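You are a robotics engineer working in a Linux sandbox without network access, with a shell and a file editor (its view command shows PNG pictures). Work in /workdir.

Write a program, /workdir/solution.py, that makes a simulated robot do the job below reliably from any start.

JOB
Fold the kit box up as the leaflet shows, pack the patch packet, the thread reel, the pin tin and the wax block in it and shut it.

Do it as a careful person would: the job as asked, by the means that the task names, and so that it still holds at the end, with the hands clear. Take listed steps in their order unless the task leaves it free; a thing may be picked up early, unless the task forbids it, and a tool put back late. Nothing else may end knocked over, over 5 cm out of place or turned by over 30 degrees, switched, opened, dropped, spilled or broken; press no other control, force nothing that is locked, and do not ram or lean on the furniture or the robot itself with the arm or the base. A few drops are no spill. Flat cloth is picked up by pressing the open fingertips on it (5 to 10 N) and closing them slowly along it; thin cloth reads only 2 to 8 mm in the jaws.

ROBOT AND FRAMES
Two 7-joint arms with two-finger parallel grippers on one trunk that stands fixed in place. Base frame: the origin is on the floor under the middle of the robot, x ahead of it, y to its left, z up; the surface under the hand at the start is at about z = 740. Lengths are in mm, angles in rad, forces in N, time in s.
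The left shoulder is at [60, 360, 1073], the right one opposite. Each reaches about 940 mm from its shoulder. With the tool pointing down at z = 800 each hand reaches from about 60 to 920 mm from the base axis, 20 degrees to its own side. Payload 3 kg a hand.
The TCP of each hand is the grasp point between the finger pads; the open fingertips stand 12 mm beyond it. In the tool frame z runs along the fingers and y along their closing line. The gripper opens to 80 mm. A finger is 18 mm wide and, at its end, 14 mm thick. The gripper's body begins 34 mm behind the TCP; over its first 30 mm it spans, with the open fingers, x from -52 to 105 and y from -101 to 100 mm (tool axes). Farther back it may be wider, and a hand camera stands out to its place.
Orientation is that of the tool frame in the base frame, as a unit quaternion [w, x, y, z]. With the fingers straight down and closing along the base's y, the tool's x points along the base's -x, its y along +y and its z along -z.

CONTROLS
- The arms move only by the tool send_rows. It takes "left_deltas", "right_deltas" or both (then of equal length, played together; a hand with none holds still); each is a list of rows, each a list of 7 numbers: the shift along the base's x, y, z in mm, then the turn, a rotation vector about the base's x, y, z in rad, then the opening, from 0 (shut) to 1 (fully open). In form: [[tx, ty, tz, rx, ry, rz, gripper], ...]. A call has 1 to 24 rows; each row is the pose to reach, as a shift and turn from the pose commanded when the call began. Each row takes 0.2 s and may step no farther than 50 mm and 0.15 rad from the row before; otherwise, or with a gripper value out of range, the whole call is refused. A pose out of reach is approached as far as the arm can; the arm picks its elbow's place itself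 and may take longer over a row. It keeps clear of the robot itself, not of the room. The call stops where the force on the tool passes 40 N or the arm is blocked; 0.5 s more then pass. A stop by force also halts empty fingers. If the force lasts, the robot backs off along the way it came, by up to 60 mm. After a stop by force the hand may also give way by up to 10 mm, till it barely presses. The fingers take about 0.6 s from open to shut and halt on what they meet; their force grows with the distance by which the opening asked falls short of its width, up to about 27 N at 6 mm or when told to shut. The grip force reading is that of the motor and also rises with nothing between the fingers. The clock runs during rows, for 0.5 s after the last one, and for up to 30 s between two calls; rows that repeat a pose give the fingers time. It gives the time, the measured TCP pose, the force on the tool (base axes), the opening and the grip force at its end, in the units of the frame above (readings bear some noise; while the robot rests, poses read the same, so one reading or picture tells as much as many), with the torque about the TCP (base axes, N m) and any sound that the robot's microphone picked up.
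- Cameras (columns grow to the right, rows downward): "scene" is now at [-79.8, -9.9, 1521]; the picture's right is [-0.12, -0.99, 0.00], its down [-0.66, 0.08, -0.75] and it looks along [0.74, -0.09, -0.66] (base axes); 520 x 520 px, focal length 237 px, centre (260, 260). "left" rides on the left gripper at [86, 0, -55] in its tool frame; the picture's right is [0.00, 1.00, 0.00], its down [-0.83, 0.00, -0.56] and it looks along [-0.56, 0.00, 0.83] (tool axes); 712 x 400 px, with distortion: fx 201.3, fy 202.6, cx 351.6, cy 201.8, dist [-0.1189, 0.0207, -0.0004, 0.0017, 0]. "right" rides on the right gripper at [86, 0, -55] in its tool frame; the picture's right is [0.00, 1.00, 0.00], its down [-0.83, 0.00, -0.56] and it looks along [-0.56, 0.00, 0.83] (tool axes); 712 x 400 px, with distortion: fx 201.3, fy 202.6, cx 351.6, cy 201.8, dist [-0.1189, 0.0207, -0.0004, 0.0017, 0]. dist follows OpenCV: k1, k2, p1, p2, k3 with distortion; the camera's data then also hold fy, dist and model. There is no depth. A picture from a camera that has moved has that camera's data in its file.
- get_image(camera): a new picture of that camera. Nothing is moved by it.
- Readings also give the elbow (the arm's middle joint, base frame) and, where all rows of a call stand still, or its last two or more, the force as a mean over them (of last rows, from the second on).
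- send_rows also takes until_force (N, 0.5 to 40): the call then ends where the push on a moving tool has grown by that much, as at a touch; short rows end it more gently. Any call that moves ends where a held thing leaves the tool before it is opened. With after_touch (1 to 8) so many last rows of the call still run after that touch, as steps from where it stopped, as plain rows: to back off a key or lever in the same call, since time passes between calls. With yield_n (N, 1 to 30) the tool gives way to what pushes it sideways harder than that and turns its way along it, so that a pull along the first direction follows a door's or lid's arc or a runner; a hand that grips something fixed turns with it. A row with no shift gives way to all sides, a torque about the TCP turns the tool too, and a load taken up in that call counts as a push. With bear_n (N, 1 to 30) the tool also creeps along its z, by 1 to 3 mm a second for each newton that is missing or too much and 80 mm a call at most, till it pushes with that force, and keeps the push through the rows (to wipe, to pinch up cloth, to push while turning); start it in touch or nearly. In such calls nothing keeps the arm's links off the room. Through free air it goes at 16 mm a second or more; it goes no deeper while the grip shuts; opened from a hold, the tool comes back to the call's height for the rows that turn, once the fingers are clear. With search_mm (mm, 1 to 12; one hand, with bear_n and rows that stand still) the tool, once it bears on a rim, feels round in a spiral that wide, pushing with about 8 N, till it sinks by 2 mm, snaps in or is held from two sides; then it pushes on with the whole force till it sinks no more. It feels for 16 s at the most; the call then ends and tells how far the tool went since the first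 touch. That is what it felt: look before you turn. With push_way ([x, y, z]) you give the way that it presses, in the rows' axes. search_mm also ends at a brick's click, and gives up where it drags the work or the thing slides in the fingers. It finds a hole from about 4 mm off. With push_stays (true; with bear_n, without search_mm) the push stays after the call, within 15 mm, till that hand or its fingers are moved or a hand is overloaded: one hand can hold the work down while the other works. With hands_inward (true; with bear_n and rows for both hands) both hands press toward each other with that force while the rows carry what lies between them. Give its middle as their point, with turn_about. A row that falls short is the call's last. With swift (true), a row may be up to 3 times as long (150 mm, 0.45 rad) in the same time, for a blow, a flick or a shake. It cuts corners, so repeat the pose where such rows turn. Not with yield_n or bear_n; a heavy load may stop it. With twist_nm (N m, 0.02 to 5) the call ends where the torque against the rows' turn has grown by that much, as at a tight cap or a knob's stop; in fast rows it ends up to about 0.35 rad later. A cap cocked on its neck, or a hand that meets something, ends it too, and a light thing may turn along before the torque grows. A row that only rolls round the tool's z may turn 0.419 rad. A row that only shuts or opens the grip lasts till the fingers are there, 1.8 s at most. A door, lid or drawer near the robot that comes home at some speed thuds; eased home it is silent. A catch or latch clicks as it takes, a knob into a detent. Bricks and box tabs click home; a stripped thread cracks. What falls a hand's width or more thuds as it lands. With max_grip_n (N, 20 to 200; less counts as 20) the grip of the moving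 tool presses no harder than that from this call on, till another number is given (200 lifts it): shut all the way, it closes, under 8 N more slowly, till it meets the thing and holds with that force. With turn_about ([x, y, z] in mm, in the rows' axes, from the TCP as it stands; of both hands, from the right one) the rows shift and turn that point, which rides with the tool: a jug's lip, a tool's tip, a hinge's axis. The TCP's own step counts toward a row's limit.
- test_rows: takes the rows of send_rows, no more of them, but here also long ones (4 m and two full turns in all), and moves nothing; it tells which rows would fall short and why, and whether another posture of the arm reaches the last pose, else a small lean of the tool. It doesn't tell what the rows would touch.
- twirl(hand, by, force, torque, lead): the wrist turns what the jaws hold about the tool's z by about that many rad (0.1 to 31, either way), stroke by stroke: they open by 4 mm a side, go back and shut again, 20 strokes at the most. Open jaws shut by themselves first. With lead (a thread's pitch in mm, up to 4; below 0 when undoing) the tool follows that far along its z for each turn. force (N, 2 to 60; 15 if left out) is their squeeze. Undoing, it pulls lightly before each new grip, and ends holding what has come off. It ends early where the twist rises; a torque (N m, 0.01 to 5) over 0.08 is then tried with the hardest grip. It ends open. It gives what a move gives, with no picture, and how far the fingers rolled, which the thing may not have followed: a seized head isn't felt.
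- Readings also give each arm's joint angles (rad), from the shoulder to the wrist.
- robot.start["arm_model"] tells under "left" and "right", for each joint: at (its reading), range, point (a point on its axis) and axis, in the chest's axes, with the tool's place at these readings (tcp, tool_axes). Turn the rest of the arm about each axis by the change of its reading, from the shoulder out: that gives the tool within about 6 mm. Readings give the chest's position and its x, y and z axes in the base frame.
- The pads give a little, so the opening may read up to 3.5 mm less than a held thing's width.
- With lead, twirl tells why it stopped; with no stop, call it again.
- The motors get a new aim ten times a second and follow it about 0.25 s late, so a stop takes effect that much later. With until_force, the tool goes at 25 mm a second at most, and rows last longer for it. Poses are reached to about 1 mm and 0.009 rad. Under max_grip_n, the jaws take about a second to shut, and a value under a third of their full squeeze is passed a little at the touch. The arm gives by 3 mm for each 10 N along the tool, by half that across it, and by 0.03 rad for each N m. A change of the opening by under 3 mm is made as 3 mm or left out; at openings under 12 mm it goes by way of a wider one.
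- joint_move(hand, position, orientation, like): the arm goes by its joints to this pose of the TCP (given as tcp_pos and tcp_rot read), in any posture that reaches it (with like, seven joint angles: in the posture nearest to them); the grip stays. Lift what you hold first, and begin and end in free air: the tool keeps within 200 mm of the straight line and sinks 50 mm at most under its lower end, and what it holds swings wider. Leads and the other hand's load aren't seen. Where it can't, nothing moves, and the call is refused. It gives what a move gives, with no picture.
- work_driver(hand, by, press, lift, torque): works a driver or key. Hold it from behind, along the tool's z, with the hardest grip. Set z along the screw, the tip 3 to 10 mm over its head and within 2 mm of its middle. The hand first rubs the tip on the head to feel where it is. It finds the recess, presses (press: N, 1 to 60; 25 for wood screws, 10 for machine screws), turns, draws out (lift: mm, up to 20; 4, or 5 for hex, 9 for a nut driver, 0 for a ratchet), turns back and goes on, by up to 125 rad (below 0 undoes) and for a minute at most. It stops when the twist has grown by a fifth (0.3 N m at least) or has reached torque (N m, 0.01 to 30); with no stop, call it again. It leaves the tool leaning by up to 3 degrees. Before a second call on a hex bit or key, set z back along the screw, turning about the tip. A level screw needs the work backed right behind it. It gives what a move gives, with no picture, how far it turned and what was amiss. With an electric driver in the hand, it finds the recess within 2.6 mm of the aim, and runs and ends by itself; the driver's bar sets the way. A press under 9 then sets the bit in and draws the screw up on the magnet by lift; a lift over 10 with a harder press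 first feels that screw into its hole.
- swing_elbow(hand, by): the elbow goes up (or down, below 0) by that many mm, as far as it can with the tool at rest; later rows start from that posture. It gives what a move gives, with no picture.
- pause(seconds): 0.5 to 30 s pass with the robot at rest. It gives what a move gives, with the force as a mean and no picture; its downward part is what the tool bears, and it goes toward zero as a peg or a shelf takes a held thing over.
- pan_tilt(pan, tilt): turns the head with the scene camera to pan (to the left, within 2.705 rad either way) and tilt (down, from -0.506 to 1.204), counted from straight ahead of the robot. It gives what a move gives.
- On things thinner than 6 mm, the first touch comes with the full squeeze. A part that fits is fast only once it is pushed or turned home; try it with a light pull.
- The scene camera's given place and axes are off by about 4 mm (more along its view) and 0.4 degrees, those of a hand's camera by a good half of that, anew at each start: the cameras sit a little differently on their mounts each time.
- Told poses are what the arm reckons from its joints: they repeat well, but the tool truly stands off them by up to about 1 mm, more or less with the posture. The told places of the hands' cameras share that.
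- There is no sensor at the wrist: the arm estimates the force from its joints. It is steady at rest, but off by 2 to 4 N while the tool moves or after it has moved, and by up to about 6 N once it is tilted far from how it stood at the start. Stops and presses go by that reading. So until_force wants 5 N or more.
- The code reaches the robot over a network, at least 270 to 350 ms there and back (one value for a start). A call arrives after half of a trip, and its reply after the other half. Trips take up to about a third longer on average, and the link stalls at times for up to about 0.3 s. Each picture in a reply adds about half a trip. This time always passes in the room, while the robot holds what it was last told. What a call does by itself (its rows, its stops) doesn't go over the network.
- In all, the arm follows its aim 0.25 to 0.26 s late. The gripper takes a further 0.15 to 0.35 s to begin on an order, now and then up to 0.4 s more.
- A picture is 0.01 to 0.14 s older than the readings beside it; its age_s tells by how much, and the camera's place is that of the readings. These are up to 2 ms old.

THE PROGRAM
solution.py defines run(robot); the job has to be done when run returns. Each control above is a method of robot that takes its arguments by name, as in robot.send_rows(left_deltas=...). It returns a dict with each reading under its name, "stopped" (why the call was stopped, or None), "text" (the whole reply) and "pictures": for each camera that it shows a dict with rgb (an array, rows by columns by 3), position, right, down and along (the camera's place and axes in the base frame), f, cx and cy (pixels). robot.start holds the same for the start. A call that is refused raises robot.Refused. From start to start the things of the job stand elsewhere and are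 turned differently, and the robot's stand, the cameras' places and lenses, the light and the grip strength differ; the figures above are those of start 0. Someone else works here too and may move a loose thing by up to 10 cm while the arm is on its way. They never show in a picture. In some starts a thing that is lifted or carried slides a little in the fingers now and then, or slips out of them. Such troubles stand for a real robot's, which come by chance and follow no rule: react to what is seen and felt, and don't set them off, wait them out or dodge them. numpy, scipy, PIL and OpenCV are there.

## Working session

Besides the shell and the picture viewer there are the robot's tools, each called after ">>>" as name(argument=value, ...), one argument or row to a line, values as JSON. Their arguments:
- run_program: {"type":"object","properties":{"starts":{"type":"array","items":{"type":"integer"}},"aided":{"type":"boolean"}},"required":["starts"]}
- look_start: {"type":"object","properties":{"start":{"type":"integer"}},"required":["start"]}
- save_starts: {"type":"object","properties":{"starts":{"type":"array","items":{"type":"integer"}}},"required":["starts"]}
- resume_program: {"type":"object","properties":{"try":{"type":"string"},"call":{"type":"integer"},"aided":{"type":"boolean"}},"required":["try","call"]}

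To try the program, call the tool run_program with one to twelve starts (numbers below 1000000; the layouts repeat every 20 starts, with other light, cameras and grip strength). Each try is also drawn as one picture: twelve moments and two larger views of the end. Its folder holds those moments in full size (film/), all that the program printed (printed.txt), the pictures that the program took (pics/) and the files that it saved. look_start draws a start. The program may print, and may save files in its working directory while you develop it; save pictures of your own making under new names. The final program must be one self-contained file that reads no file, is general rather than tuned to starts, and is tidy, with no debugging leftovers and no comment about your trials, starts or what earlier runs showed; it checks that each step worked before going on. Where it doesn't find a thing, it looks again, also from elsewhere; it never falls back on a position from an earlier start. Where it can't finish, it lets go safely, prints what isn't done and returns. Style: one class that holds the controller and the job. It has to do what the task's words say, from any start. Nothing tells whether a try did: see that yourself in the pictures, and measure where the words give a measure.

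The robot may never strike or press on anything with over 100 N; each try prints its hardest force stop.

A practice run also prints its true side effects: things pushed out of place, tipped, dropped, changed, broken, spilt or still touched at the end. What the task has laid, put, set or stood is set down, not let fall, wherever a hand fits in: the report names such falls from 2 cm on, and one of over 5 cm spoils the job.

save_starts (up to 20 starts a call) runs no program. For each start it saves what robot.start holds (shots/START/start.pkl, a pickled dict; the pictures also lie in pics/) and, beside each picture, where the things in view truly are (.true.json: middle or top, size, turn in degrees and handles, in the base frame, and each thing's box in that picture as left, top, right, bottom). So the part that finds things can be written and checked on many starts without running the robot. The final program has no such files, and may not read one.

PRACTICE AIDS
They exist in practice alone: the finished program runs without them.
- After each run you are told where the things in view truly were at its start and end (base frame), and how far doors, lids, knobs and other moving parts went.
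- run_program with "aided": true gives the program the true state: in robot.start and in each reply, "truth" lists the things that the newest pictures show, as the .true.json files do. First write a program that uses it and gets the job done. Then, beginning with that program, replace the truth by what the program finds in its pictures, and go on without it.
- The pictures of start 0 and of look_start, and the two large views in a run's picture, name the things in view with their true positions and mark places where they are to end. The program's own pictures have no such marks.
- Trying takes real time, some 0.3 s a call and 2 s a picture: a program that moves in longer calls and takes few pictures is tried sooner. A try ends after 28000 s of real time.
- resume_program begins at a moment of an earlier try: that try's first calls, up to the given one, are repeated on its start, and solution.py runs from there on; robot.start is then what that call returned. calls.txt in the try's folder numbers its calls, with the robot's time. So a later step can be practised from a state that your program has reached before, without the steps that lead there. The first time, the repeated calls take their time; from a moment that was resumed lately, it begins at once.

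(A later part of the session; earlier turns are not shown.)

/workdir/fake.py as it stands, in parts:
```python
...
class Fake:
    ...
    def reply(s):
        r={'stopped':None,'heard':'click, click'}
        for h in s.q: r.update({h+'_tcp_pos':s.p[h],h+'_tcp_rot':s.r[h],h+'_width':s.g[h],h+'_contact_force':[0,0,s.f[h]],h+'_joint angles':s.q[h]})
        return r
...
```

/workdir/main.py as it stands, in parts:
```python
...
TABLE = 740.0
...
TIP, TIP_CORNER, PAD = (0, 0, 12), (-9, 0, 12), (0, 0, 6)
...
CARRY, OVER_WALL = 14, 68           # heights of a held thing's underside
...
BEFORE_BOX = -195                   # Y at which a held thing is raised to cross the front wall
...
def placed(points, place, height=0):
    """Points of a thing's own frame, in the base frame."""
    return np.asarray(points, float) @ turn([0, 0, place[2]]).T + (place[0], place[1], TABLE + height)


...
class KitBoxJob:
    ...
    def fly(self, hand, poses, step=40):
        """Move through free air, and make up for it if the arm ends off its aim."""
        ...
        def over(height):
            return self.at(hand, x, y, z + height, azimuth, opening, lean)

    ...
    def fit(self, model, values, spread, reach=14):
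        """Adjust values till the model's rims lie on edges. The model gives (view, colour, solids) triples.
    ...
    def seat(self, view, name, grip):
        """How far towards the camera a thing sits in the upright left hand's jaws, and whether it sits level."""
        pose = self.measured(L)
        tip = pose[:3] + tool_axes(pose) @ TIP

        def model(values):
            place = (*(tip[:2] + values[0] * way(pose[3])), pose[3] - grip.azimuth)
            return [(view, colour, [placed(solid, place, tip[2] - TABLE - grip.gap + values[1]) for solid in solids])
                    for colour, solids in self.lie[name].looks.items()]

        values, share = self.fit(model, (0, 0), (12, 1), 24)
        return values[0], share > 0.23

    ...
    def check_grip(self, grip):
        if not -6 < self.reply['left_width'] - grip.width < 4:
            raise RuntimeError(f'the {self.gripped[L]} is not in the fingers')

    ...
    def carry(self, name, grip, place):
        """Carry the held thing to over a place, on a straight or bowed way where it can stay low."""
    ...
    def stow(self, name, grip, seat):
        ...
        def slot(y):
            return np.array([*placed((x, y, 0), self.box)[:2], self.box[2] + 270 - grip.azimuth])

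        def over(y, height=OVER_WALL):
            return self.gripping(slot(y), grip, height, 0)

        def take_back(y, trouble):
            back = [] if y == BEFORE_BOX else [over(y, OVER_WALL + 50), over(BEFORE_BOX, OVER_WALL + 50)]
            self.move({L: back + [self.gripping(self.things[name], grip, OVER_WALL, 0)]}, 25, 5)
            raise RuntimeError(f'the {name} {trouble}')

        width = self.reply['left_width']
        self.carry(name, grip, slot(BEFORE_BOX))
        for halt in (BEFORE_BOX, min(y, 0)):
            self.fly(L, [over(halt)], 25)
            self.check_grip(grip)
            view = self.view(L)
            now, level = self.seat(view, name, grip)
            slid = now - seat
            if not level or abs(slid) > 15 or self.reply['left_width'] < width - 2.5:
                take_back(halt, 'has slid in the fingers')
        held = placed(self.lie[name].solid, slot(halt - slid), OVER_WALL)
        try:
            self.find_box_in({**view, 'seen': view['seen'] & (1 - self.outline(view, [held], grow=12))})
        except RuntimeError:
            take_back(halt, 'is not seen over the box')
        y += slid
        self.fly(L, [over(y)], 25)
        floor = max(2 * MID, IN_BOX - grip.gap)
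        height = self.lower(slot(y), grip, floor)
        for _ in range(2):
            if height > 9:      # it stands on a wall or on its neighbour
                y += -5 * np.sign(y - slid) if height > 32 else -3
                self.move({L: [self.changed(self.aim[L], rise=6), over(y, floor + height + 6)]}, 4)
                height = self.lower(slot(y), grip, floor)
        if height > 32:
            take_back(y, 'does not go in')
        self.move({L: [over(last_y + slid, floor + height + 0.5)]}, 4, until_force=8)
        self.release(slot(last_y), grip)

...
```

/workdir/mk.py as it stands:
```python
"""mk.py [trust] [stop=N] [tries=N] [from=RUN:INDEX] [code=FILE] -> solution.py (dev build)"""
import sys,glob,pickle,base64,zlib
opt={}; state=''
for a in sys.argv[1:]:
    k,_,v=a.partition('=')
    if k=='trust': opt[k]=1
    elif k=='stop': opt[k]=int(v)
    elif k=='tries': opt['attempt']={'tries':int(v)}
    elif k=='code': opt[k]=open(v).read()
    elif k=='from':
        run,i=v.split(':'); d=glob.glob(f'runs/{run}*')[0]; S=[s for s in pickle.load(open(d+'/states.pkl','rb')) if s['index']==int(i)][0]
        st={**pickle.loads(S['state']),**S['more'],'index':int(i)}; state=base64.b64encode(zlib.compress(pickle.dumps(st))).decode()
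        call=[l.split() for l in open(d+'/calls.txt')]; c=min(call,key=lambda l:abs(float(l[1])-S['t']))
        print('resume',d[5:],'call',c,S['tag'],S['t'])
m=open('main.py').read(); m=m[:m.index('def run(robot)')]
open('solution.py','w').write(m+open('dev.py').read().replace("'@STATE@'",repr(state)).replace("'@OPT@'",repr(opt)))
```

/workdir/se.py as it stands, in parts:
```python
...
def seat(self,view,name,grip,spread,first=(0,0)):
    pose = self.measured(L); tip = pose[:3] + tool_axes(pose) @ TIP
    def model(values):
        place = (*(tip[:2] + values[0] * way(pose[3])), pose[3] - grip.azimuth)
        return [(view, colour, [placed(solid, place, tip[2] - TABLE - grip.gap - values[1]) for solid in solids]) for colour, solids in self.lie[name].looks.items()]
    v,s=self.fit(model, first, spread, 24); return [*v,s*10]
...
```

```bash
cd /workdir && cp main.py old/main_v14.py && python3 - <<'EOF'
s=open('main.py').read()
def rep(a,b):
    global s
    assert s.count(a)==1,(a,s.count(a))
    s=s.replace(a,b)
rep('''"""How far towards the camera a thing sits in the upright left hand's jaws, and whether it sits level."""''',
    '''"""How far a thing's underside seems to hang below the upright left fingers, and whether it is level."""''')
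rep('''            return [(view, colour, [placed(solid, place, tip[2] - TABLE - grip.gap + values[1]) for solid in solids])''',
    '''            return [(view, colour, [placed(solid, place, tip[2] - TABLE - values[1]) for solid in solids])''')
rep('''        values, share = self.fit(model, (0, 0), (12, 1), 24)
        return values[0], share > 0.23''',
    '''        values, share = self.fit(model, (0, grip.gap), (1, 12), 24)
        return values[1], share > 0.23''')
rep('''        width = self.reply['left_width']
        self.carry(name, grip, slot(BEFORE_BOX))
        for halt in (BEFORE_BOX, min(y, 0)):
            self.fly(L, [over(halt)], 25)
            self.check_grip(grip)
            view = self.view(L)
            now, level = self.seat(view, name, grip)
            slid = now - seat
            if not level or abs(slid) > 15 or self.reply['left_width'] < width - 2.5:
                take_back(halt, 'has slid in the fingers')
        held = placed(self.lie[name].solid, slot(halt - slid), OVER_WALL)
''','''        width, gap = self.reply['left_width'], grip.gap
        self.carry(name, grip, slot(BEFORE_BOX))
        for halt, most in ((BEFORE_BOX, 8), (min(y, 0), 18)):
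            self.fly(L, [over(BEFORE_BOX), over(halt)], 25)
            self.check_grip(grip)
            view = self.view(L)
            now, level = self.seat(view, name, grip)
            sunk = max(0, now - seat)
            held = placed(self.lie[name].solid, slot(halt), OVER_WALL + grip.gap - gap - sunk)
            grip = grip._replace(gap=gap + min(sunk, 18))
            if not level or sunk > most or self.reply['left_width'] < width - 2.5:
                take_back(halt, 'has slid in the fingers')
''')
rep('''        y += slid
''','')
rep('''np.sign(y - slid)''','np.sign(y)')
rep('''over(last_y + slid, floor''','over(last_y, floor')
open('main.py','w').write(s)
EOF
sed -n 1034,1078p main.py; cat se.py | head -50; python3 mk.py
```

```text
    def stow(self, name, grip, seat):
        """Carry the held thing over the front wall and set it down in its slot."""
        x, y, last_y = SLOTS[name]

        def slot(y):
            return np.array([*placed((x, y, 0), self.box)[:2], self.box[2] + 270 - grip.azimuth])

        def over(y, height=OVER_WALL):
            return self.gripping(slot(y), grip, height, 0)

        def take_back(y, trouble):
            back = [] if y == BEFORE_BOX else [over(y, OVER_WALL + 50), over(BEFORE_BOX, OVER_WALL + 50)]
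            self.move({L: back + [self.gripping(self.things[name], grip, OVER_WALL, 0)]}, 25, 5)
            raise RuntimeError(f'the {name} {trouble}')

        width, gap = self.reply['left_width'], grip.gap
        self.carry(name, grip, slot(BEFORE_BOX))
        for halt, most in ((BEFORE_BOX, 8), (min(y, 0), 18)):
            self.fly(L, [over(BEFORE_BOX), over(halt)], 25)
            self.check_grip(grip)
            view = self.view(L)
            now, level = self.seat(view, name, grip)
            sunk = max(0, now - seat)
            held = placed(self.lie[name].solid, slot(halt), OVER_WALL + grip.gap - gap - sunk)
            grip = grip._replace(gap=gap + min(sunk, 18))
            if not level or sunk > most or self.reply['left_width'] < width - 2.5:
                take_back(halt, 'has slid in the fingers')
        try:
            self.find_box_in({**view, 'seen': view['seen'] & (1 - self.outline(view, [held], grow=12))})
        except RuntimeError:
            take_back(halt, 'is not seen over the box')
        self.fly(L, [over(y)], 25)
        floor = max(2 * MID, IN_BOX - grip.gap)
        height = self.lower(slot(y), grip, floor)
        for _ in range(2):
            if height > 9:      # it stands on a wall or on its neighbour
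                y += -5 * np.sign(y) if height > 32 else -3
                self.move({L: [self.changed(self.aim[L], rise=6), over(y, floor + height + 6)]}, 4)
                height = self.lower(slot(y), grip, floor)
        if height > 32:
            take_back(y, 'does not go in')
        self.move({L: [over(last_y, floor + height + 0.5)]}, 4, until_force=8)
        self.release(slot(last_y), grip)

    def pack(self, name):
import pv,glob,re,numpy as np,multiprocessing as mp
from main import *
np.set_printoptions(precision=1,suppress=True,linewidth=200)
def seat(self,view,name,grip,spread,first=(0,0)):
    pose = self.measured(L); tip = pose[:3] + tool_axes(pose) @ TIP
    def model(values):
        place = (*(tip[:2] + values[0] * way(pose[3])), pose[3] - grip.azimuth)
        return [(view, colour, [placed(solid, place, tip[2] - TABLE - grip.gap - values[1]) for solid in solids]) for colour, solids in self.lie[name].looks.items()]
    v,s=self.fit(model, first, spread, 24); return [*v,s*10]
def one(run):
    P=pv.load(run); txt=open(f'runs/{run}/moves.txt').read(); out=[]
    for m in re.finditer(r'p(\d+) seat \S+ \S+ \[(.*?)\] (\d+)',txt):
        p=P[int(m[1])]; j,c=pv.job(p); v=j.view(L); n=j.gripped[L]; g=Grip(j.lie[n].grips[0][0],0,0,0,0,2); t=np.array(m[2].split(),float)
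        out.append((run,int(m[1]),n,p['where'][:4],t[[0,2]],int(m[3]),np.array([seat(j,v,n,g,s) for s in((12,1),(1,12),(12,12))])))
    return out
if __name__=='__main__':
    O=sum(mp.Pool(2).map(one,[d[5:] for k in('074','079') for d in glob.glob(f'runs/{k}_*')]),[]); D={}
    for o in O:
        if o[3]=='pick': b=o; continue
        dt=o[4]-b[4]; d=o[6].copy(); d[:,:2]-=b[6][:,:2]
        if np.abs(dt).max()>2.5 or o[5]>5: print(*o[:3],dt,o[5],*d)
        else: D.setdefault(o[2],[]).append(d)
    for n,d in D.items(): d=np.array(d); print(n,len(d),'max',*np.abs(d[:,:,:2]).max(0),'min share',d[:,:,2].min(0))
```

```bash
cd /workdir && python3 - <<'EOF'
s=open('main.py').read()
def rep(a,b):
    global s
    assert s.count(a)==1,(a,s.count(a))
    s=s.replace(a,b)
rep('''            sunk = max(0, now - seat)
            held = placed(self.lie[name].solid, slot(halt), OVER_WALL + grip.gap - gap - sunk)
            grip = grip._replace(gap=gap + min(sunk, 18))
            if not level or sunk > most or self.reply['left_width'] < width - 2.5:
                take_back(halt, 'has slid in the fingers')
''','''            grip = grip._replace(gap=gap + np.clip(now - seat, 0, 18))
            if not level or now - seat > most or self.reply['left_width'] < width - 2.5:
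                take_back(halt, 'has slid in the fingers')
        held = placed(self.lie[name].solid, slot(halt), self.aim[L][2] - TIP[2] - TABLE - grip.gap)
''')
open('main.py','w').write(s)
EOF
python3 mk.py; python3 -c "import solution"; awk 'length>120' main.py
```

```text
(no output)
```

>>> run_program(
  starts=[69,56,42],
  aided=true,
)

```text
start 69: the program ran to its end; ended at 1359 s after 663 calls; force stops 1, the hardest at 40 N; side effects: none; picture: runs/080_start69/film.png
truly, at the start (base frame, mm): kit box middle [620.0, -66.0, 741.0], turned -175.0 degrees; patch packet middle [753.0, 273.0, 750.0], turned 155.0 degrees; kit box inside top [620.0, -68.0, 743.0], turned -175.0 degrees; thread reel middle [530.0, 175.0, 754.0], turned -63.0 degrees; pin tin middle [560.0, 326.0, 749.0], turned 4.0 degrees; wax block middle [673.0, 410.0, 749.0], turned -42.0 degrees; kit box back wall middle [629.0, -173.0, 741.0], turned to -0.0 degrees (shut 90.0, open 0.0); kit box left back ear middle [741.0, -163.0, 741.0], turned to 0.0 degrees (shut 90.0, open 0.0); folded teal t-shirt middle [494.0, 636.0, 791.0], turned -90.0 degrees; kit box left side middle [732.0, -56.0, 741.0], turned to 0.0 degrees (shut 90.0, open 0.0); kit box right back ear middle [518.0, -182.0, 741.0], turned to 0.0 degrees (shut 90.0, open 0.0); kit box lid middle [638.0, -275.0, 741.0], turned to 0.0 degrees (shut 90.0, open 0.0); kit box right side middle [508.0, -76.0, 741.0], turned to 0.0 degrees (shut 90.0, open 0.0); folded teal t-shirt middle [496.0, 642.0, 771.0], turned -89.0 degrees; kit box left lid wing middle [740.0, -269.0, 741.0], turned to 0.0 degrees (shut 90.0, open 0.0); folded teal t-shirt middle [484.0, 636.0, 750.0], turned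 -91.0 degrees
truly, at the end (base frame, mm): folded teal t-shirt middle [494.0, 636.0, 791.0], turned -90.0 degrees; cone dish middle [578.0, -508.0, 745.0], turned -90.0 degrees; folded teal t-shirt middle [496.0, 642.0, 771.0], turned -89.0 degrees; cone dish middle [558.0, -593.0, 745.0], turned -90.0 degrees; folded teal t-shirt middle [484.0, 636.0, 750.0], turned -91.0 degrees; felt pad middle [668.0, -508.0, 746.0], turned -90.0 degrees; felt pad middle [653.0, -588.0, 746.0], turned -90.0 degrees; mast middle [768.0, -518.0, 851.0], turned -90.0 degrees; kit box wall top middle [473.0, 126.0, 793.0], turned to 89.0 degrees (shut 90.0, open 0.0); cone dish middle [558.0, -678.0, 745.0], turned -90.0 degrees; mast middle [768.0, -568.0, 851.0], turned -90.0 degrees; kit box front wall middle [473.0, 129.0, 767.0], turned to 89.4 degrees (shut 90.0, open 0.0); kit box inner wall middle [473.0, 122.0, 767.0], turned to 90.2 degrees (shut 90.0, open 0.0); felt pad middle [658.0, -668.0, 746.0], turned -90.0 degrees; cone spindle middle [768.0, -618.0, 805.0], turned -90.0 degrees; rod block middle [768.0, -618.0, 758.0], turned -90.0 degrees
truly, parts that move: kit box back wall turns from 90 (shut) to 0 (open) degrees: -0 at the start, -1.9 to 90.5 on the way, 87.6 at the end; kit box left back ear turns from 90 (shut) to 0 (open) degrees: 0 at the start, -67.2 to 172 on the way, 89.4 at the end; kit box left side turns from 90 (shut) to 0 (open) degrees: 0 at the start, 0 to 157.3 on the way, 89.6 at the end; kit box right back ear turns from 90 (shut) to 0 (open) degrees: 0 at the start, -67.5 to 172 on the way, 89.4 at the end; kit box lid turns from 90 (shut) to 0 (open) degrees: 0 at the start, -4 to 93.7 on the way, 93.7 at the end; kit box right side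 turns from 90 (shut) to 0 (open) degrees: 0 at the start, 0 to 157.4 on the way, 89.6 at the end; kit box left lid wing turns from 90 (shut) to 0 (open) degrees: 0 at the start, 0 to 166.5 on the way, 90.6 at the end; kit box right lid wing turns from 90 (shut) to 0 (open) degrees: 0 at the start, 0 to 166.1 on the way, 90.8 at the end

start 56: the program ran to its end; ended at 1327 s after 621 calls; force stops 0; side effects: none; picture: runs/080_start56/film.png
truly, at the start (base frame, mm): kit box middle [520.0, -172.0, 741.0], turned -146.0 degrees; patch packet middle [400.0, 95.0, 750.0], turned 79.0 degrees; kit box inside top [521.0, -174.0, 743.0], turned -146.0 degrees; thread reel middle [778.0, 104.0, 754.0], turned 102.0 degrees; pin tin middle [535.0, 119.0, 749.0], turned -164.0 degrees; wax block middle [520.0, 212.0, 749.0], turned -26.0 degrees; kit box back wall middle [581.0, -261.0, 741.0], turned to -0.0 degrees (shut 90.0, open 0.0); kit box left back ear middle [673.0, -197.0, 741.0], turned to 0.0 degrees (shut 90.0, open 0.0); kit box left side middle [612.0, -109.0, 741.0], turned to 0.0 degrees (shut 90.0, open 0.0); kit box lid middle [638.0, -345.0, 741.0], turned to 0.0 degrees (shut 90.0, open 0.0); kit box left lid wing middle [724.0, -290.0, 741.0], turned to 0.0 degrees (shut 90.0, open 0.0); kit box right back ear middle [488.0, -324.0, 741.0], turned to 0.0 degrees (shut 90.0, open 0.0); folded teal t-shirt middle [444.0, 436.0, 791.0], turned -90.0 degrees; kit box right side middle [427.0, -236.0, 741.0], turned to 0.0 degrees (shut 90.0, open 0.0); box leaflet middle [874.0, -184.0, 873.0], turned -87.0 degrees; kit box right lid wing middle [556.0, -405.0, 741.0], turned to 0.0 degrees (shut 90.0, open 0.0)
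truly, at the end (base frame, mm): folded teal t-shirt middle [444.0, 436.0, 791.0], turned -90.0 degrees; folded teal t-shirt middle [446.0, 442.0, 771.0], turned -89.0 degrees; folded teal t-shirt middle [434.0, 436.0, 750.0], turned -91.0 degrees; kit box wall top middle [474.0, 127.0, 793.0], turned to 89.2 degrees (shut 90.0, open 0.0); kit box front wall middle [474.0, 130.0, 767.0], turned to 89.4 degrees (shut 90.0, open 0.0); kit box inner wall middle [474.0, 123.0, 767.0], turned to 90.0 degrees (shut 90.0, open 0.0); cone dish middle [528.0, -708.0, 745.0], turned -90.0 degrees; felt pad middle [618.0, -708.0, 746.0], turned -90.0 degrees; mast middle [718.0, -718.0, 851.0], turned -90.0 degrees; kit box lid middle [476.0, 41.0, 792.0], turned to 92.4 degrees (shut 90.0, open 0.0); cone dish middle [508.0, -793.0, 745.0], turned -90.0 degrees; kit box right lid wing middle [395.0, 42.0, 773.0], turned to 93.4 degrees (shut 90.0, open 0.0); kit box right side middle [389.0, 46.0, 767.0], turned to 89.6 degrees (shut 90.0, open 0.0)
truly, parts that move: kit box back wall turns from 90 (shut) to 0 (open) degrees: -0 at the start, -1.9 to 90.5 on the way, 87.5 at the end; kit box left back ear turns from 90 (shut) to 0 (open) degrees: 0 at the start, -68 to 172 on the way, 89.7 at the end; kit box left side turns from 90 (shut) to 0 (open) degrees: 0 at the start, 0 to 157.5 on the way, 89.6 at the end; kit box lid turns from 90 (shut) to 0 (open) degrees: 0 at the start, -4 to 92.4 on the way, 92.4 at the end; kit box left lid wing turns from 90 (shut) to 0 (open) degrees: 0 at the start, 0 to 168.7 on the way, 90.2 at the end; kit box right back ear turns from 90 (shut) to 0 (open) degrees: 0 at the start, -69.1 to 172 on the way, 89.5 at the end; kit box right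 side turns from 90 (shut) to 0 (open) degrees: 0 at the start, 0 to 157.9 on the way, 89.6 at the end; kit box right lid wing turns from 90 (shut) to 0 (open) degrees: 0 at the start, 0 to 169.7 on the way, 93.4 at the end

start 42: the program ran to its end; ended at 1345 s after 625 calls; force stops 0; side effects: none; picture: runs/080_start42/film.png
truly, at the start (base frame, mm): kit box middle [539.0, -228.0, 741.0], turned 69.0 degrees; patch packet middle [884.0, 70.0, 750.0], turned -38.0 degrees; kit box inside top [537.0, -227.0, 743.0], turned 69.0 degrees; thread reel middle [736.0, 159.0, 754.0], turned -106.0 degrees; pin tin middle [732.0, -21.0, 749.0], turned 77.0 degrees; wax block middle [655.0, 180.0, 749.0], turned 19.0 degrees; kit box back wall middle [439.0, -189.0, 741.0], turned to -0.0 degrees (shut 90.0, open 0.0); kit box left side middle [498.0, -332.0, 741.0], turned to 0.0 degrees (shut 90.0, open 0.0); kit box left back ear middle [399.0, -293.0, 741.0], turned to 0.0 degrees (shut 90.0, open 0.0); kit box right side middle [580.0, -123.0, 741.0], turned to -0.0 degrees (shut 90.0, open 0.0); kit box right back ear middle [480.0, -85.0, 741.0], turned to 0.0 degrees (shut 90.0, open 0.0); kit box lid middle [344.0, -151.0, 741.0], turned to -0.0 degrees (shut 90.0, open 0.0); kit box front wall middle [639.0, -267.0, 741.0], turned to -0.0 degrees (shut 90.0, open 0.0); kit box left lid wing middle [304.0, -245.0, 741.0], turned to 0.0 degrees (shut 90.0, open 0.0); kit box left front ear middle [598.0, -371.0, 741.0], turned to -0.0 degrees (shut 90.0, open 0.0); kit box wall top middle [666.0, -278.0, 741.0], turned to -0.0 degrees (shut 90.0, open 0.0)
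truly, at the end (base frame, mm): folded teal t-shirt middle [544.0, 436.0, 791.0], turned -90.0 degrees; folded teal t-shirt middle [546.0, 442.0, 771.0], turned -89.0 degrees; folded teal t-shirt middle [534.0, 436.0, 750.0], turned -91.0 degrees; kit box wall top middle [475.0, 125.0, 793.0], turned to 89.3 degrees (shut 90.0, open 0.0); kit box front wall middle [475.0, 128.0, 767.0], turned to 89.4 degrees (shut 90.0, open 0.0); kit box inner wall middle [475.0, 121.0, 767.0], turned to 89.9 degrees (shut 90.0, open 0.0); kit box lid flap middle [475.0, 116.0, 772.0], turned to 87.5 degrees (shut 90.0, open 0.0); cone dish middle [628.0, -708.0, 745.0], turned -90.0 degrees; kit box lid middle [477.0, 39.0, 793.0], turned to 92.1 degrees (shut 90.0, open 0.0); kit box right lid wing middle [396.0, 41.0, 773.0], turned to 92.7 degrees (shut 90.0, open 0.0); kit box right side middle [390.0, 45.0, 767.0], turned to 89.5 degrees (shut 90.0, open 0.0)
truly, parts that move: kit box back wall turns from 90 (shut) to 0 (open) degrees: -0 at the start, -2 to 90.5 on the way, 87.5 at the end; kit box left side turns from 90 (shut) to 0 (open) degrees: 0 at the start, 0 to 156.6 on the way, 89.6 at the end; kit box left back ear turns from 90 (shut) to 0 (open) degrees: 0 at the start, -64.8 to 172 on the way, 89.4 at the end; kit box right side turns from 90 (shut) to 0 (open) degrees: -0 at the start, -0 to 158 on the way, 89.5 at the end; kit box right back ear turns from 90 (shut) to 0 (open) degrees: 0 at the start, -69.3 to 172 on the way, 89.4 at the end; kit box lid turns from 90 (shut) to 0 (open) degrees: -0 at the start, -4.1 to 92.1 on the way, 92.1 at the end; kit box front wall turns from 90 (shut) to 0 (open) degrees: -0 at the start, -0.4 to 90.5 on the way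, 89.4 at the end; kit box left lid wing turns from 90 (shut) to 0 (open) degrees: 0 at the start, 0 to 169.3 on the way, 90.4 at the end
```

```bash
cd /workdir && for r in 69 56 42; do echo == $r; grep -n "!!\|force" runs/080_start$r/log.txt; sed -n '/^#18/,/^#22/p' runs/080_start$r/log.txt; done
```

```text
== 69
20:216.8 pin:411<pin:1593 stopped in row 9 (right hand): the force on the tool passed
21:!! fold_side left: stopped in row 9 (right hand): the force on the tool passed its limit at 40 N (the readings are from after the stop); the commanded pose is now the measured one
112:!! pack pin tin: the pin tin has slid in the fingers
113:1135.5 let_go:1456<<module>:1 stopped in row 18 (left hand): the force on the tool changed
124:!! pack wax block: stopped in row 10 (left hand): the held thing left the tool; the commanded pose is now the measured one
141:!! The box is packed and shut.
#18 t=1000 pack patch packet
p70 box [-4.3 0.2 0.4] 0.95
p72 wax block [671.1 406.8 25.1] [-1.9 -3.2 7.1]
p75 seat 2.9 0.71 [-2.4 1.4 4 ] 0
p76 seat 2.1 0.46 [-1.2 1.3 3.9] 0
p77 seat 1.3 0.37 [-1.7 2 2.9] 0
p78 patch packet [504.7 39.3 90.5] [-3.3 -0.7 -0.5]
pat[-32.9 6.6 13 ] y-90 t0
#19 t=1048 pack thread reel
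p79 box [-3.4 -0.1 0.4] 0.98
p81 thread reel [517.5 218 0.6] [-3.5 -1 3.6]
p81 wax block [671.1 406.6 24.2] [-1.9 -3.4 6.2]
p84 seat 2.7 0.91 [-2 1.3 0.3] 0
p85 seat 3.0 1.00 [-2.2 0.8 0.1] 0
p86 seat 2.7 1.00 [-2.4 1.2 0.2] 0
pat[-32.9 6.6 13 ] y-90 t0 thr[34 57.4 17 ] y106 t0
#20 t=1095 pack pin tin
p88 box [-3.5 0.1 0.3] 0.98
p90 wax block [671.3 406.5 22.4] [-1.7 -3.5 4.4]
p93 seat 4.1 0.96 [-1.9 0.4 4.4] 0
p94 seat 14.4 0.46 [-8.4 1 19.2] 0
!! pack pin tin: the pin tin has slid in the fingers
1135.5 let_go:1456<<module>:1 stopped in row 18 (left hand): the force on the tool changed
p95 box [-4.3 -0 0.5] 0.94
p97 wax block [671.3 406.3 22.8] [-1.7 -3.7 4.8]
p100 seat 3.1 0.97 [-2.9 0.5 4 ] 0
p101 seat 3.3 0.83 [-2.6 0.7 4.6] 0
p102 seat 3.6 0.77 [-2.6 0.5 4.4] 0
pat[-32.9 6.6 13 ] y-90 t0 thr[34 57.4 17 ] y106 t0 pin[34.1 7.4 12 ] y90 t0
#21 t=1187 pack wax block
p104 box [-4 0.1 0.5] 0.94
p109 seat 3.6 1.00 [-2.8 0.8 5.4] 0
1212.6 carry:968<stow:1050 stopped in row 10 (left hand): the held thing left the tool;
!! pack wax block: stopped in row 10 (left hand): the held thing left the tool; the commanded pose is now the measured one
p110 box [-3.9 0 0.5] 0.94
p113 wax block [573.7 350.8 7.1] [-3.3 0.8 -0.9]
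p115 seat 3.4 1.00 [-2 0.4 4.9] 0
p116 seat 3.0 1.00 [-2.5 0.1 4.3] 0
p117 seat 2.8 1.00 [-2.1 0.2 4.4] 0
pat[-32.9 6.6 13 ] y-90 t0 thr[34 57.4 17 ] y106 t0 pin[34.1 7.4 12 ] y90 t0 wax[34.2 -43.6 12 ] y60 t0
#22 t=1265 shut
== 56
110:!! The box is packed and shut.
#18 t=1034 pack patch packet
p76 seat 2.1 0.66 [0.8 0.2 4.7] 0
p77 seat 2.3 0.48 [1.2 -0.5 4.6] 0
p78 seat 2.6 0.44 [0.7 -0.5 4.5] 0
pat[-32.9 4.6 13 ] y-89 t0
#19 t=1084 pack thread reel
p85 seat 2.2 0.68 [0.8 0.6 0.2] 0
p86 seat 1.7 1.00 [0.6 -0.3 -0.1] 0
p87 seat 2.6 1.00 [0.5 0 0.5] 0
pat[-32.9 4.6 13 ] y-89 t0 thr[32 56.5 17 ] y-107 t0
#20 t=1132 pack pin tin
p94 seat 3.9 0.87 [0.9 0.2 4.1] 0
p95 seat 2.8 0.97 [0.8 0.2 3.7] 0
p96 seat 3.8 0.97 [0.3 0.5 4.7] 0
pat[-32.9 4.6 13 ] y-89 t0 thr[32 56.5 17 ] y-107 t0 pin[32.1 5.4 12 ] y-90 t0
#21 t=1183 pack wax block
p103 seat 3.0 1.00 [-0.3 -0 5.1] 0
p104 seat 2.5 1.00 [-0.5 -0.2 5.1] 0
p105 seat 3.2 1.00 [-0.5 0.5 5.1] 0
pat[-32.9 4.6 13 ] y-89 t0 thr[32 56.5 17 ] y-107 t0 pin[32.1 5.4 12 ] y-90 t0 wax[33.2 -44.6 12 ] y-180 t0
#22 t=1230 shut
== 42
126:!! The box is packed and shut.
#18 t=1022 pack patch packet
p71 pin tin [735.7 20.8 77.6] [-4.3 0.8 0.6]
p71 wax block [651.6 178.6 23.4] [-3.4 -1.4 4.4]
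p76 seat 2.2 0.67 [0.6 -0.8 4.2] 0
p77 seat 1.9 0.47 [0.3 -0.5 4.2] 0
p78 seat 2.3 0.47 [0.3 -0.8 3.7] 0
pat[-31.9 5.6 13 ] y90 t0
#19 t=1103 pack thread reel
p82 pin tin [736 20.6 77.7] [-4 0.6 0.7]
p82 wax block [651.7 178.9 22.4] [-3.3 -1.1 3.4]
p85 seat 1.8 1.00 [-1 -0.2 -0.3] 0
p86 seat 1.5 1.00 [-0.6 -0.4 -0.2] 0
p87 seat 1.8 1.00 [-0.4 -0.2 0.2] 0
pat[-31.9 5.6 13 ] y90 t0 thr[33 55.4 17 ] y52 t0
#20 t=1151 pack pin tin
p91 pin tin [736.1 20.9 77.3] [-3.9 0.9 0.3]
p91 wax block [651.6 178.7 23.6] [-3.4 -1.3 4.6]
p94 seat 3.1 1.00 [-0.5 -0.9 4 ] 0
p95 seat 3.1 0.83 [-0.2 0.3 4.1] 0
p96 seat 3.1 0.87 [-0.9 -0 4 ] 0
pat[-31.9 5.6 13 ] y90 t0 thr[33 56.4 17 ] y53 t0 pin[33.1 7.4 12 ] y-90 t0
#21 t=1201 pack wax block
p100 wax block [651.6 178.7 28.4] [-3.4 -1.3 9.4]
p103 seat 3.7 1.00 [-2 -0.3 5.5] 0
p104 seat 2.8 1.00 [-2.2 -0.1 5.6] 0
p105 seat 3.0 1.00 [-1.5 -0.7 5.1] 0
pat[-31.9 5.6 13 ] y90 t0 thr[33 56.4 17 ] y53 t0 pin[33.1 7.4 12 ] y-90 t0 wax[33.2 -44.6 12 ] y-121 t0
#22 t=1250 shut
```

```bash
cd /workdir && grep -n -B14 -A16 "^216.8" runs/080_start69/moves.txt | cut -c1-260
```

```text
114-p19 box [1.3 -0.1 -0.7] 0.98
115-193.2 rest:379<turn_box:1284 r[55.3 295.1 240.3] e[-0.9 0 0.3] F[1 -0 -1] w79.9 g0 | [501 -134 -179]
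116-[501 -134 -179]
117-#5 t=193 fold_side left
118-194.6 set_up:423<fold_side:1289 r[46.6 335 150 ] e[-0.3 -0.2 0 ] F[0 0 0] w79.9 g0 | [501 -134 -179]
119-198.5 set_up:425<fold_side:1289 l[-166.1 -42.7 129.8] e[0.6 0.3 -0.2] F[1 -1 -0] w11.8 g0 | [501 -134 -179]
120-201.3 stand_by:368<stand_by:1589 l[-23.2 -225.5 150.7] e[-0.3 0.1 0.7] F[-0 1 -0] w0.0 g0 | [501 -134 -179]
121-stand_by left 6.6s elbow 48 [-0.8 0.9 1.4 2.2 -1 1 -0.4] [0.4 0.3 0.5 0.1 -0.1 0.2]
122-207.2 set_up:428<fold_side:1289 l[-166 -43 130.2] e[0.7 -0 0.2] F[-0 -1 -1] w0.0 g0 | [501 -134 -179]
123-p20 box [-1.2 1 -0.8] 0.99
124-209.9 stand_by:368<stand_by:1589 r[29.2 223.9 150 ] e[-0.7 0.2 0 ] F[0 -1 -0] w0.0 g33 | [501 -134 -179]
125-stand_by right 2.7s elbow 36 [-1.7 0.6 1.6 2.6 -0.9 0.8 0.6] [0.7 -0.2 0 -0.1 -0 0.2]
126-212.5 pin:406<pin:1593 r[26.4 44.1 104.9] e[-0.4 0.4 -0.1] F[1 -1 0] w0.0 g33 | [501 -134 -179] RS50
127-214.2 pin:407<pin:1593 r[26.9 44.1 12.3] e[0.1 0.4 0.3] F[1 -1 0] w0.0 g33 | [501 -134 -179] RS50
128:216.8 pin:411<pin:1593 r[26.7 44.5 3.3] e[-0.1 0.8 6 ] F[-0 -2 1] w8.9 g0 stopped in row 9 (right hand): the force on the tool passed its limit at 40 N (the readings are from after the stop); the commanded pose is now the measured one | [501 -134 -179] RS5
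129-!! fold_side left: stopped in row 9 (right hand): the force on the tool passed its limit at 40 N (the readings are from after the stop); the commanded pose is now the measured one
130-218.6 let_go:1460<<module>:1 l[-167.1 -43.9 150 ] e[-0 -0.6 -0.1] F[0 0 -2] w0.0 g0 r[26.7 44.8 3.3] e[0 0.3 0 ] F[1 -0 0] w0.0 g0 | [501 -134 -179] RS50
131-221.2 let_go:1460<<module>:1 r[26.4 43.7 23.5] e[-0.3 -0.8 0.2] F[0 -1 0] w0.0 g0 | [501 -134 -179] RS50
132-222.6 let_go:1462<<module>:1 r[26.7 43.5 128.8] e[-0 -1 -1.2] F[-1 0 -1] w0.0 g0 | [501 -134 -179] RS50
133-224.5 set_up:423<fold_side:1289 r[29.4 223.9 149.6] e[-0.4 -0.5 -0.4] F[1 0 1] w0.0 g0 | [501 -134 -179]
134-225.7 set_up:425<fold_side:1289 l[-164.4 -43.6 130 ] e[0 0.2 0 ] F[0 0 0] w0.0 g0 | [501 -134 -179]
135-p21 box [-0.9 0.7 -0.8] 1.00
136-227.2 stand_by:368<stand_by:1589 r[29.1 223.5 149.5] e[-0.6 -0.4 -0.5] F[0 -0 1] w0.0 g0 | [501 -134 -179]
137-stand_by right 2.8s elbow 47 [-1.7 0.8 1.6 2.6 -1.1 1 0.7] [-0 -0 0.1 0 0.1 0 ]
138-230.3 pin:406<pin:1593 r[26.2 43.9 104.5] e[-0.4 -0 -0.5] F[-0 0 -0] w0.0 g0 | [501 -134 -179] RS50
139-231.9 pin:407<pin:1593 r[27.1 43.7 11.5] e[0.5 -0.2 -0.5] F[1 -1 -0] w0.0 g0 | [501 -134 -179] RS50
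140-235.3 pin:411<pin:1593 r[26.6 44.1 3.1] e[0 0.2 5.9] F[3 2 16] w0.0 g0 | [501 -134 -179] RS50
141-236.5 pin:414<pin:1593 r[26.6 44 3.1] e[0 0.1 8 ] F[5 3 22] w0.0 g0 | [501 -134 -179] RS50
142-elb 55/54
143-p22 box [-1 1 -0.8] 1.00
144-238.8 lift_edge:1114<fold_side:1290 l[-161.6 -43.5 14.8] e[0.9 0.2 0.8] F[-0 1 0] w0.0 g0 r[27.5 43.9 3.1] e[-0.1 0 8 ] F[4 3 22] w0.0 g0 | [502 -134 -179] RS50
```

```bash
cd /workdir && for f in runs/0[5-8]*/moves.txt; do grep -n -B1 "^[0-9].*passed its limit" $f | cut -c1-215 | sed "s|^|${f:5:12} |"; done 2>/dev/null | tail -40; echo; cat runs/07[49]*/moves.txt runs/080*/moves.txt | grep "pin:41[01]<" | grep -o "w[0-9.]* g[0-9]*" | awk '{w=substr($1,2)+0; g=substr($2,2)+0; k=(w<3?"shut":"open") (g>10?" hard":" soft"); c[k]++} END{for(k in c) print k,c[k]}'
```

```text
052_start7/m 45-553.6 fold_front:1201<<module>:1 l[19.2 -76.1 34.7] e[-0.3 9.4 17.7] F[1 11 35] w15.6 r[-53.7 94.9 2.9] e[-0.9 -0.7 8.9] F[1 2 21] w79.4 | [504 -134 179] WT96 FW89 IW64 RFE90 LBE-38 LFE90 LS90 RS90
052_start7/m 46:555.0 fold_front:1202<<module>:1 l[18.7 -75.8 34.5] e[-0.8 9.6 22.5] F[0 -2 4] w15.7 r[-54.5 94.5 3.3] e[-1.7 -1.1 9.3] F[-3 -0 3] w79.6 stopped in row 3 (left hand): the force on the tool passed its limit at 43 
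053_start7/m 42-552.2 fold_front:1198<<module>:1 l[20 -73.1 15.2] e[0.2 3.5 1.7] F[-4 8 2] w20.4 r[-53.4 95.2 3.1] e[-0.7 -2.5 7.9] F[1 -2 19] w79.3 | [504 -132 179] IW75 FW89 WT88 RFE90 LBE-38 LFE90 RS90 LS90
053_start7/m 43:554.1 fold_front:1200<<module>:1 l[19.1 -77.7 16.2] e[0.3 0.1 2.7] F[1 0 0] w9.2 r[-55.3 95.1 3.5] e[-1.6 -1.5 8.3] F[-1 0 0] w79.7 stopped in row 2 (right hand): the force on the tool passed its limit at 40 N (t
053_start7/m --
053_start7/m 45-556.0 let_go:1313<<module>:1 l[19.2 -76.1 32.8] e[0 -0.2 -3.4] F[-2 2 -9] w9.8 r[-54.5 94.3 6.5] e[0.8 -2.6 3 ] F[1 -4 9] w80.0 | [503 -131 179] IW113 FW90 WT67 RFE90 LBE-38 BW4 LFE90 LS90 RS90
053_start7/m 46:557.4 let_go:1315<<module>:1 l[14.1 -71.4 69.8] e[ 0.5 -1.6 -60.2] F[1 -6 -2] w11.4 r[-53.1 96.5 18 ] e[1.7 -8.8 14.5] F[1 1 4] w79.5 stopped in row 3 (right hand): the force on the tool passed its limit at 57 N 
063_start16/ 126-162.6 lift_edge:1033<turn_box:1183 l[-25.8 -45.7 3 ] e[-1.2 1.3 9.9] F[-0 -4 19] w0.0 r[161.2 40.8 6.1] e[0.1 -0.1 0.1] F[2 1 3] w0.0 | [522 -172 -145] RS9
063_start16/ 127:164.6 lift_edge:1034<turn_box:1183 l[-26 -46 3.2] e[-1.4 1 10.1] F[-1 -1 1] w0.0 r[160.7 41.2 0.8] e[1.6 0.3 2.3] F[3 -1 2] w0.3 stopped in row 5 (right hand): the force on the tool passed its limit at 41 N (the
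067_start18/ 180-319.3 push_over:1121<fold_side:1266 l[156.8 -56.6 30.6] e[0.8 0.1 -0.2] F[1 0 -1] w0.0 r[ 1.1 105 3.6] e[-0.3 -0.1 8.5] F[5 4 23] w79.9 | [502 -135 180] RS49 LBE-35 LS93
067_start18/ 181:322.8 push_over:1123<fold_side:1266 l[130.3 -49.3 44 ] e[35.8 2.9 22.3] F[1 1 1] w0.0 r[17.7 102.4 3.8] e[-0.9 -0.7 8.7] F[0 1 -0] w79.9 stopped in row 13 (right hand): the force on the tool passed its limit at 
069_start42/ 102-164.0 turn_box:1251<<module>:1 l[104.3 -56.4 22.6] e[0.1 0.3 0.6] F[-1 -0 2] w79.7 r[-17.1 104 2.8] e[0.3 -0.4 7.2] F[-4 1 22] w79.7 | [539 -228 68] RS48
069_start42/ 103:166.5 turn_box:1253<<module>:1 l[87.1 -57 23.5] e[2.5 -1.1 1.5] F[0 3 -0] w2.9 r[-20.4 105.2 3.2] e[0.5 0 7.6] F[-2 0 6] w79.8 stopped in row 8 (right hand): the force on the tool passed its limit at 77 N (the r
070_start42/ 3-642.1 press:8<<module>:16 l[13.3 -79.2 12.9] e[-24.1 -38.5 -117.1] F[1 1 1] w9.5 r[-57.1 94.9 104.1] e[-55.8 -69.5 108.7] F[-0 1 2] w79.9 | [496 -135 180] FW90 IW93 WT88 RFE90 LFE90 LBE-38 RS90 LS90
070_start42/ 4:645.8 press:11<<module>:16 l[12.4 -78 8 ] e[-28.1 -18.1 -77.1] F[0 1 2] w10.4 r[ 3.9 110.1 104 ] e[-74.7 -48.8 108.6] F[0 1 1] w79.9 stopped in row 14 (left hand): the force on the tool passed its limit at 44 N (t
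076_start69/ 103-164.5 turn_box:1261<<module>:1 l[-20.5 -104.4 2.1] e[-1.2 1.1 9.4] F[1 -4 22] w79.5 g0 r[103.4 54.6 22.4] e[0.6 -0.2 0.4] F[0 -1 1] w79.9 g0 | [623 -67 -174] RS47
076_start69/ 104:168.3 turn_box:1263<<module>:1 l[-21.4 -103.9 2.5] e[-1.2 1.5 9.8] F[-1 1 2] w79.9 g1 r[86.7 55.8 23.3] e[1 0.9 1.3] F[0 -1 1] w3.0 g43 stopped in row 15 (left hand): the force on the tool passed its limit at 40
077_start69/ 127-213.9 pin:407<pin:1577 r[27.2 43.4 11.7] e[0.4 -0.1 -0.3] F[2 -1 0] w0.0 g33 | [502 -136 -180] RS50
077_start69/ 128:216.4 pin:411<pin:1577 r[26.7 44 3.4] e[-0.1 0.5 6.1] F[0 -0 0] w0.0 g3 stopped in row 9 (right hand): the force on the tool passed its limit at 40 N (the readings are from after the stop); the commanded pose is
080_start69/ 127-214.2 pin:407<pin:1593 r[26.9 44.1 12.3] e[0.1 0.4 0.3] F[1 -1 0] w0.0 g33 | [501 -134 -179] RS50
080_start69/ 128:216.8 pin:411<pin:1593 r[26.7 44.5 3.3] e[-0.1 0.8 6 ] F[-0 -2 1] w8.9 g0 stopped in row 9 (right hand): the force on the tool passed its limit at 40 N (the readings are from after the stop); the commanded pose 

open soft 161
shut soft 11
shut hard 117
```

```bash
cd /workdir && cp main.py old/main_v15.py && cp main.py solution.py && python3 -c "import solution" && python3 -m pyflakes solution.py
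```

```text
python3.13: No module named pyflakes
```

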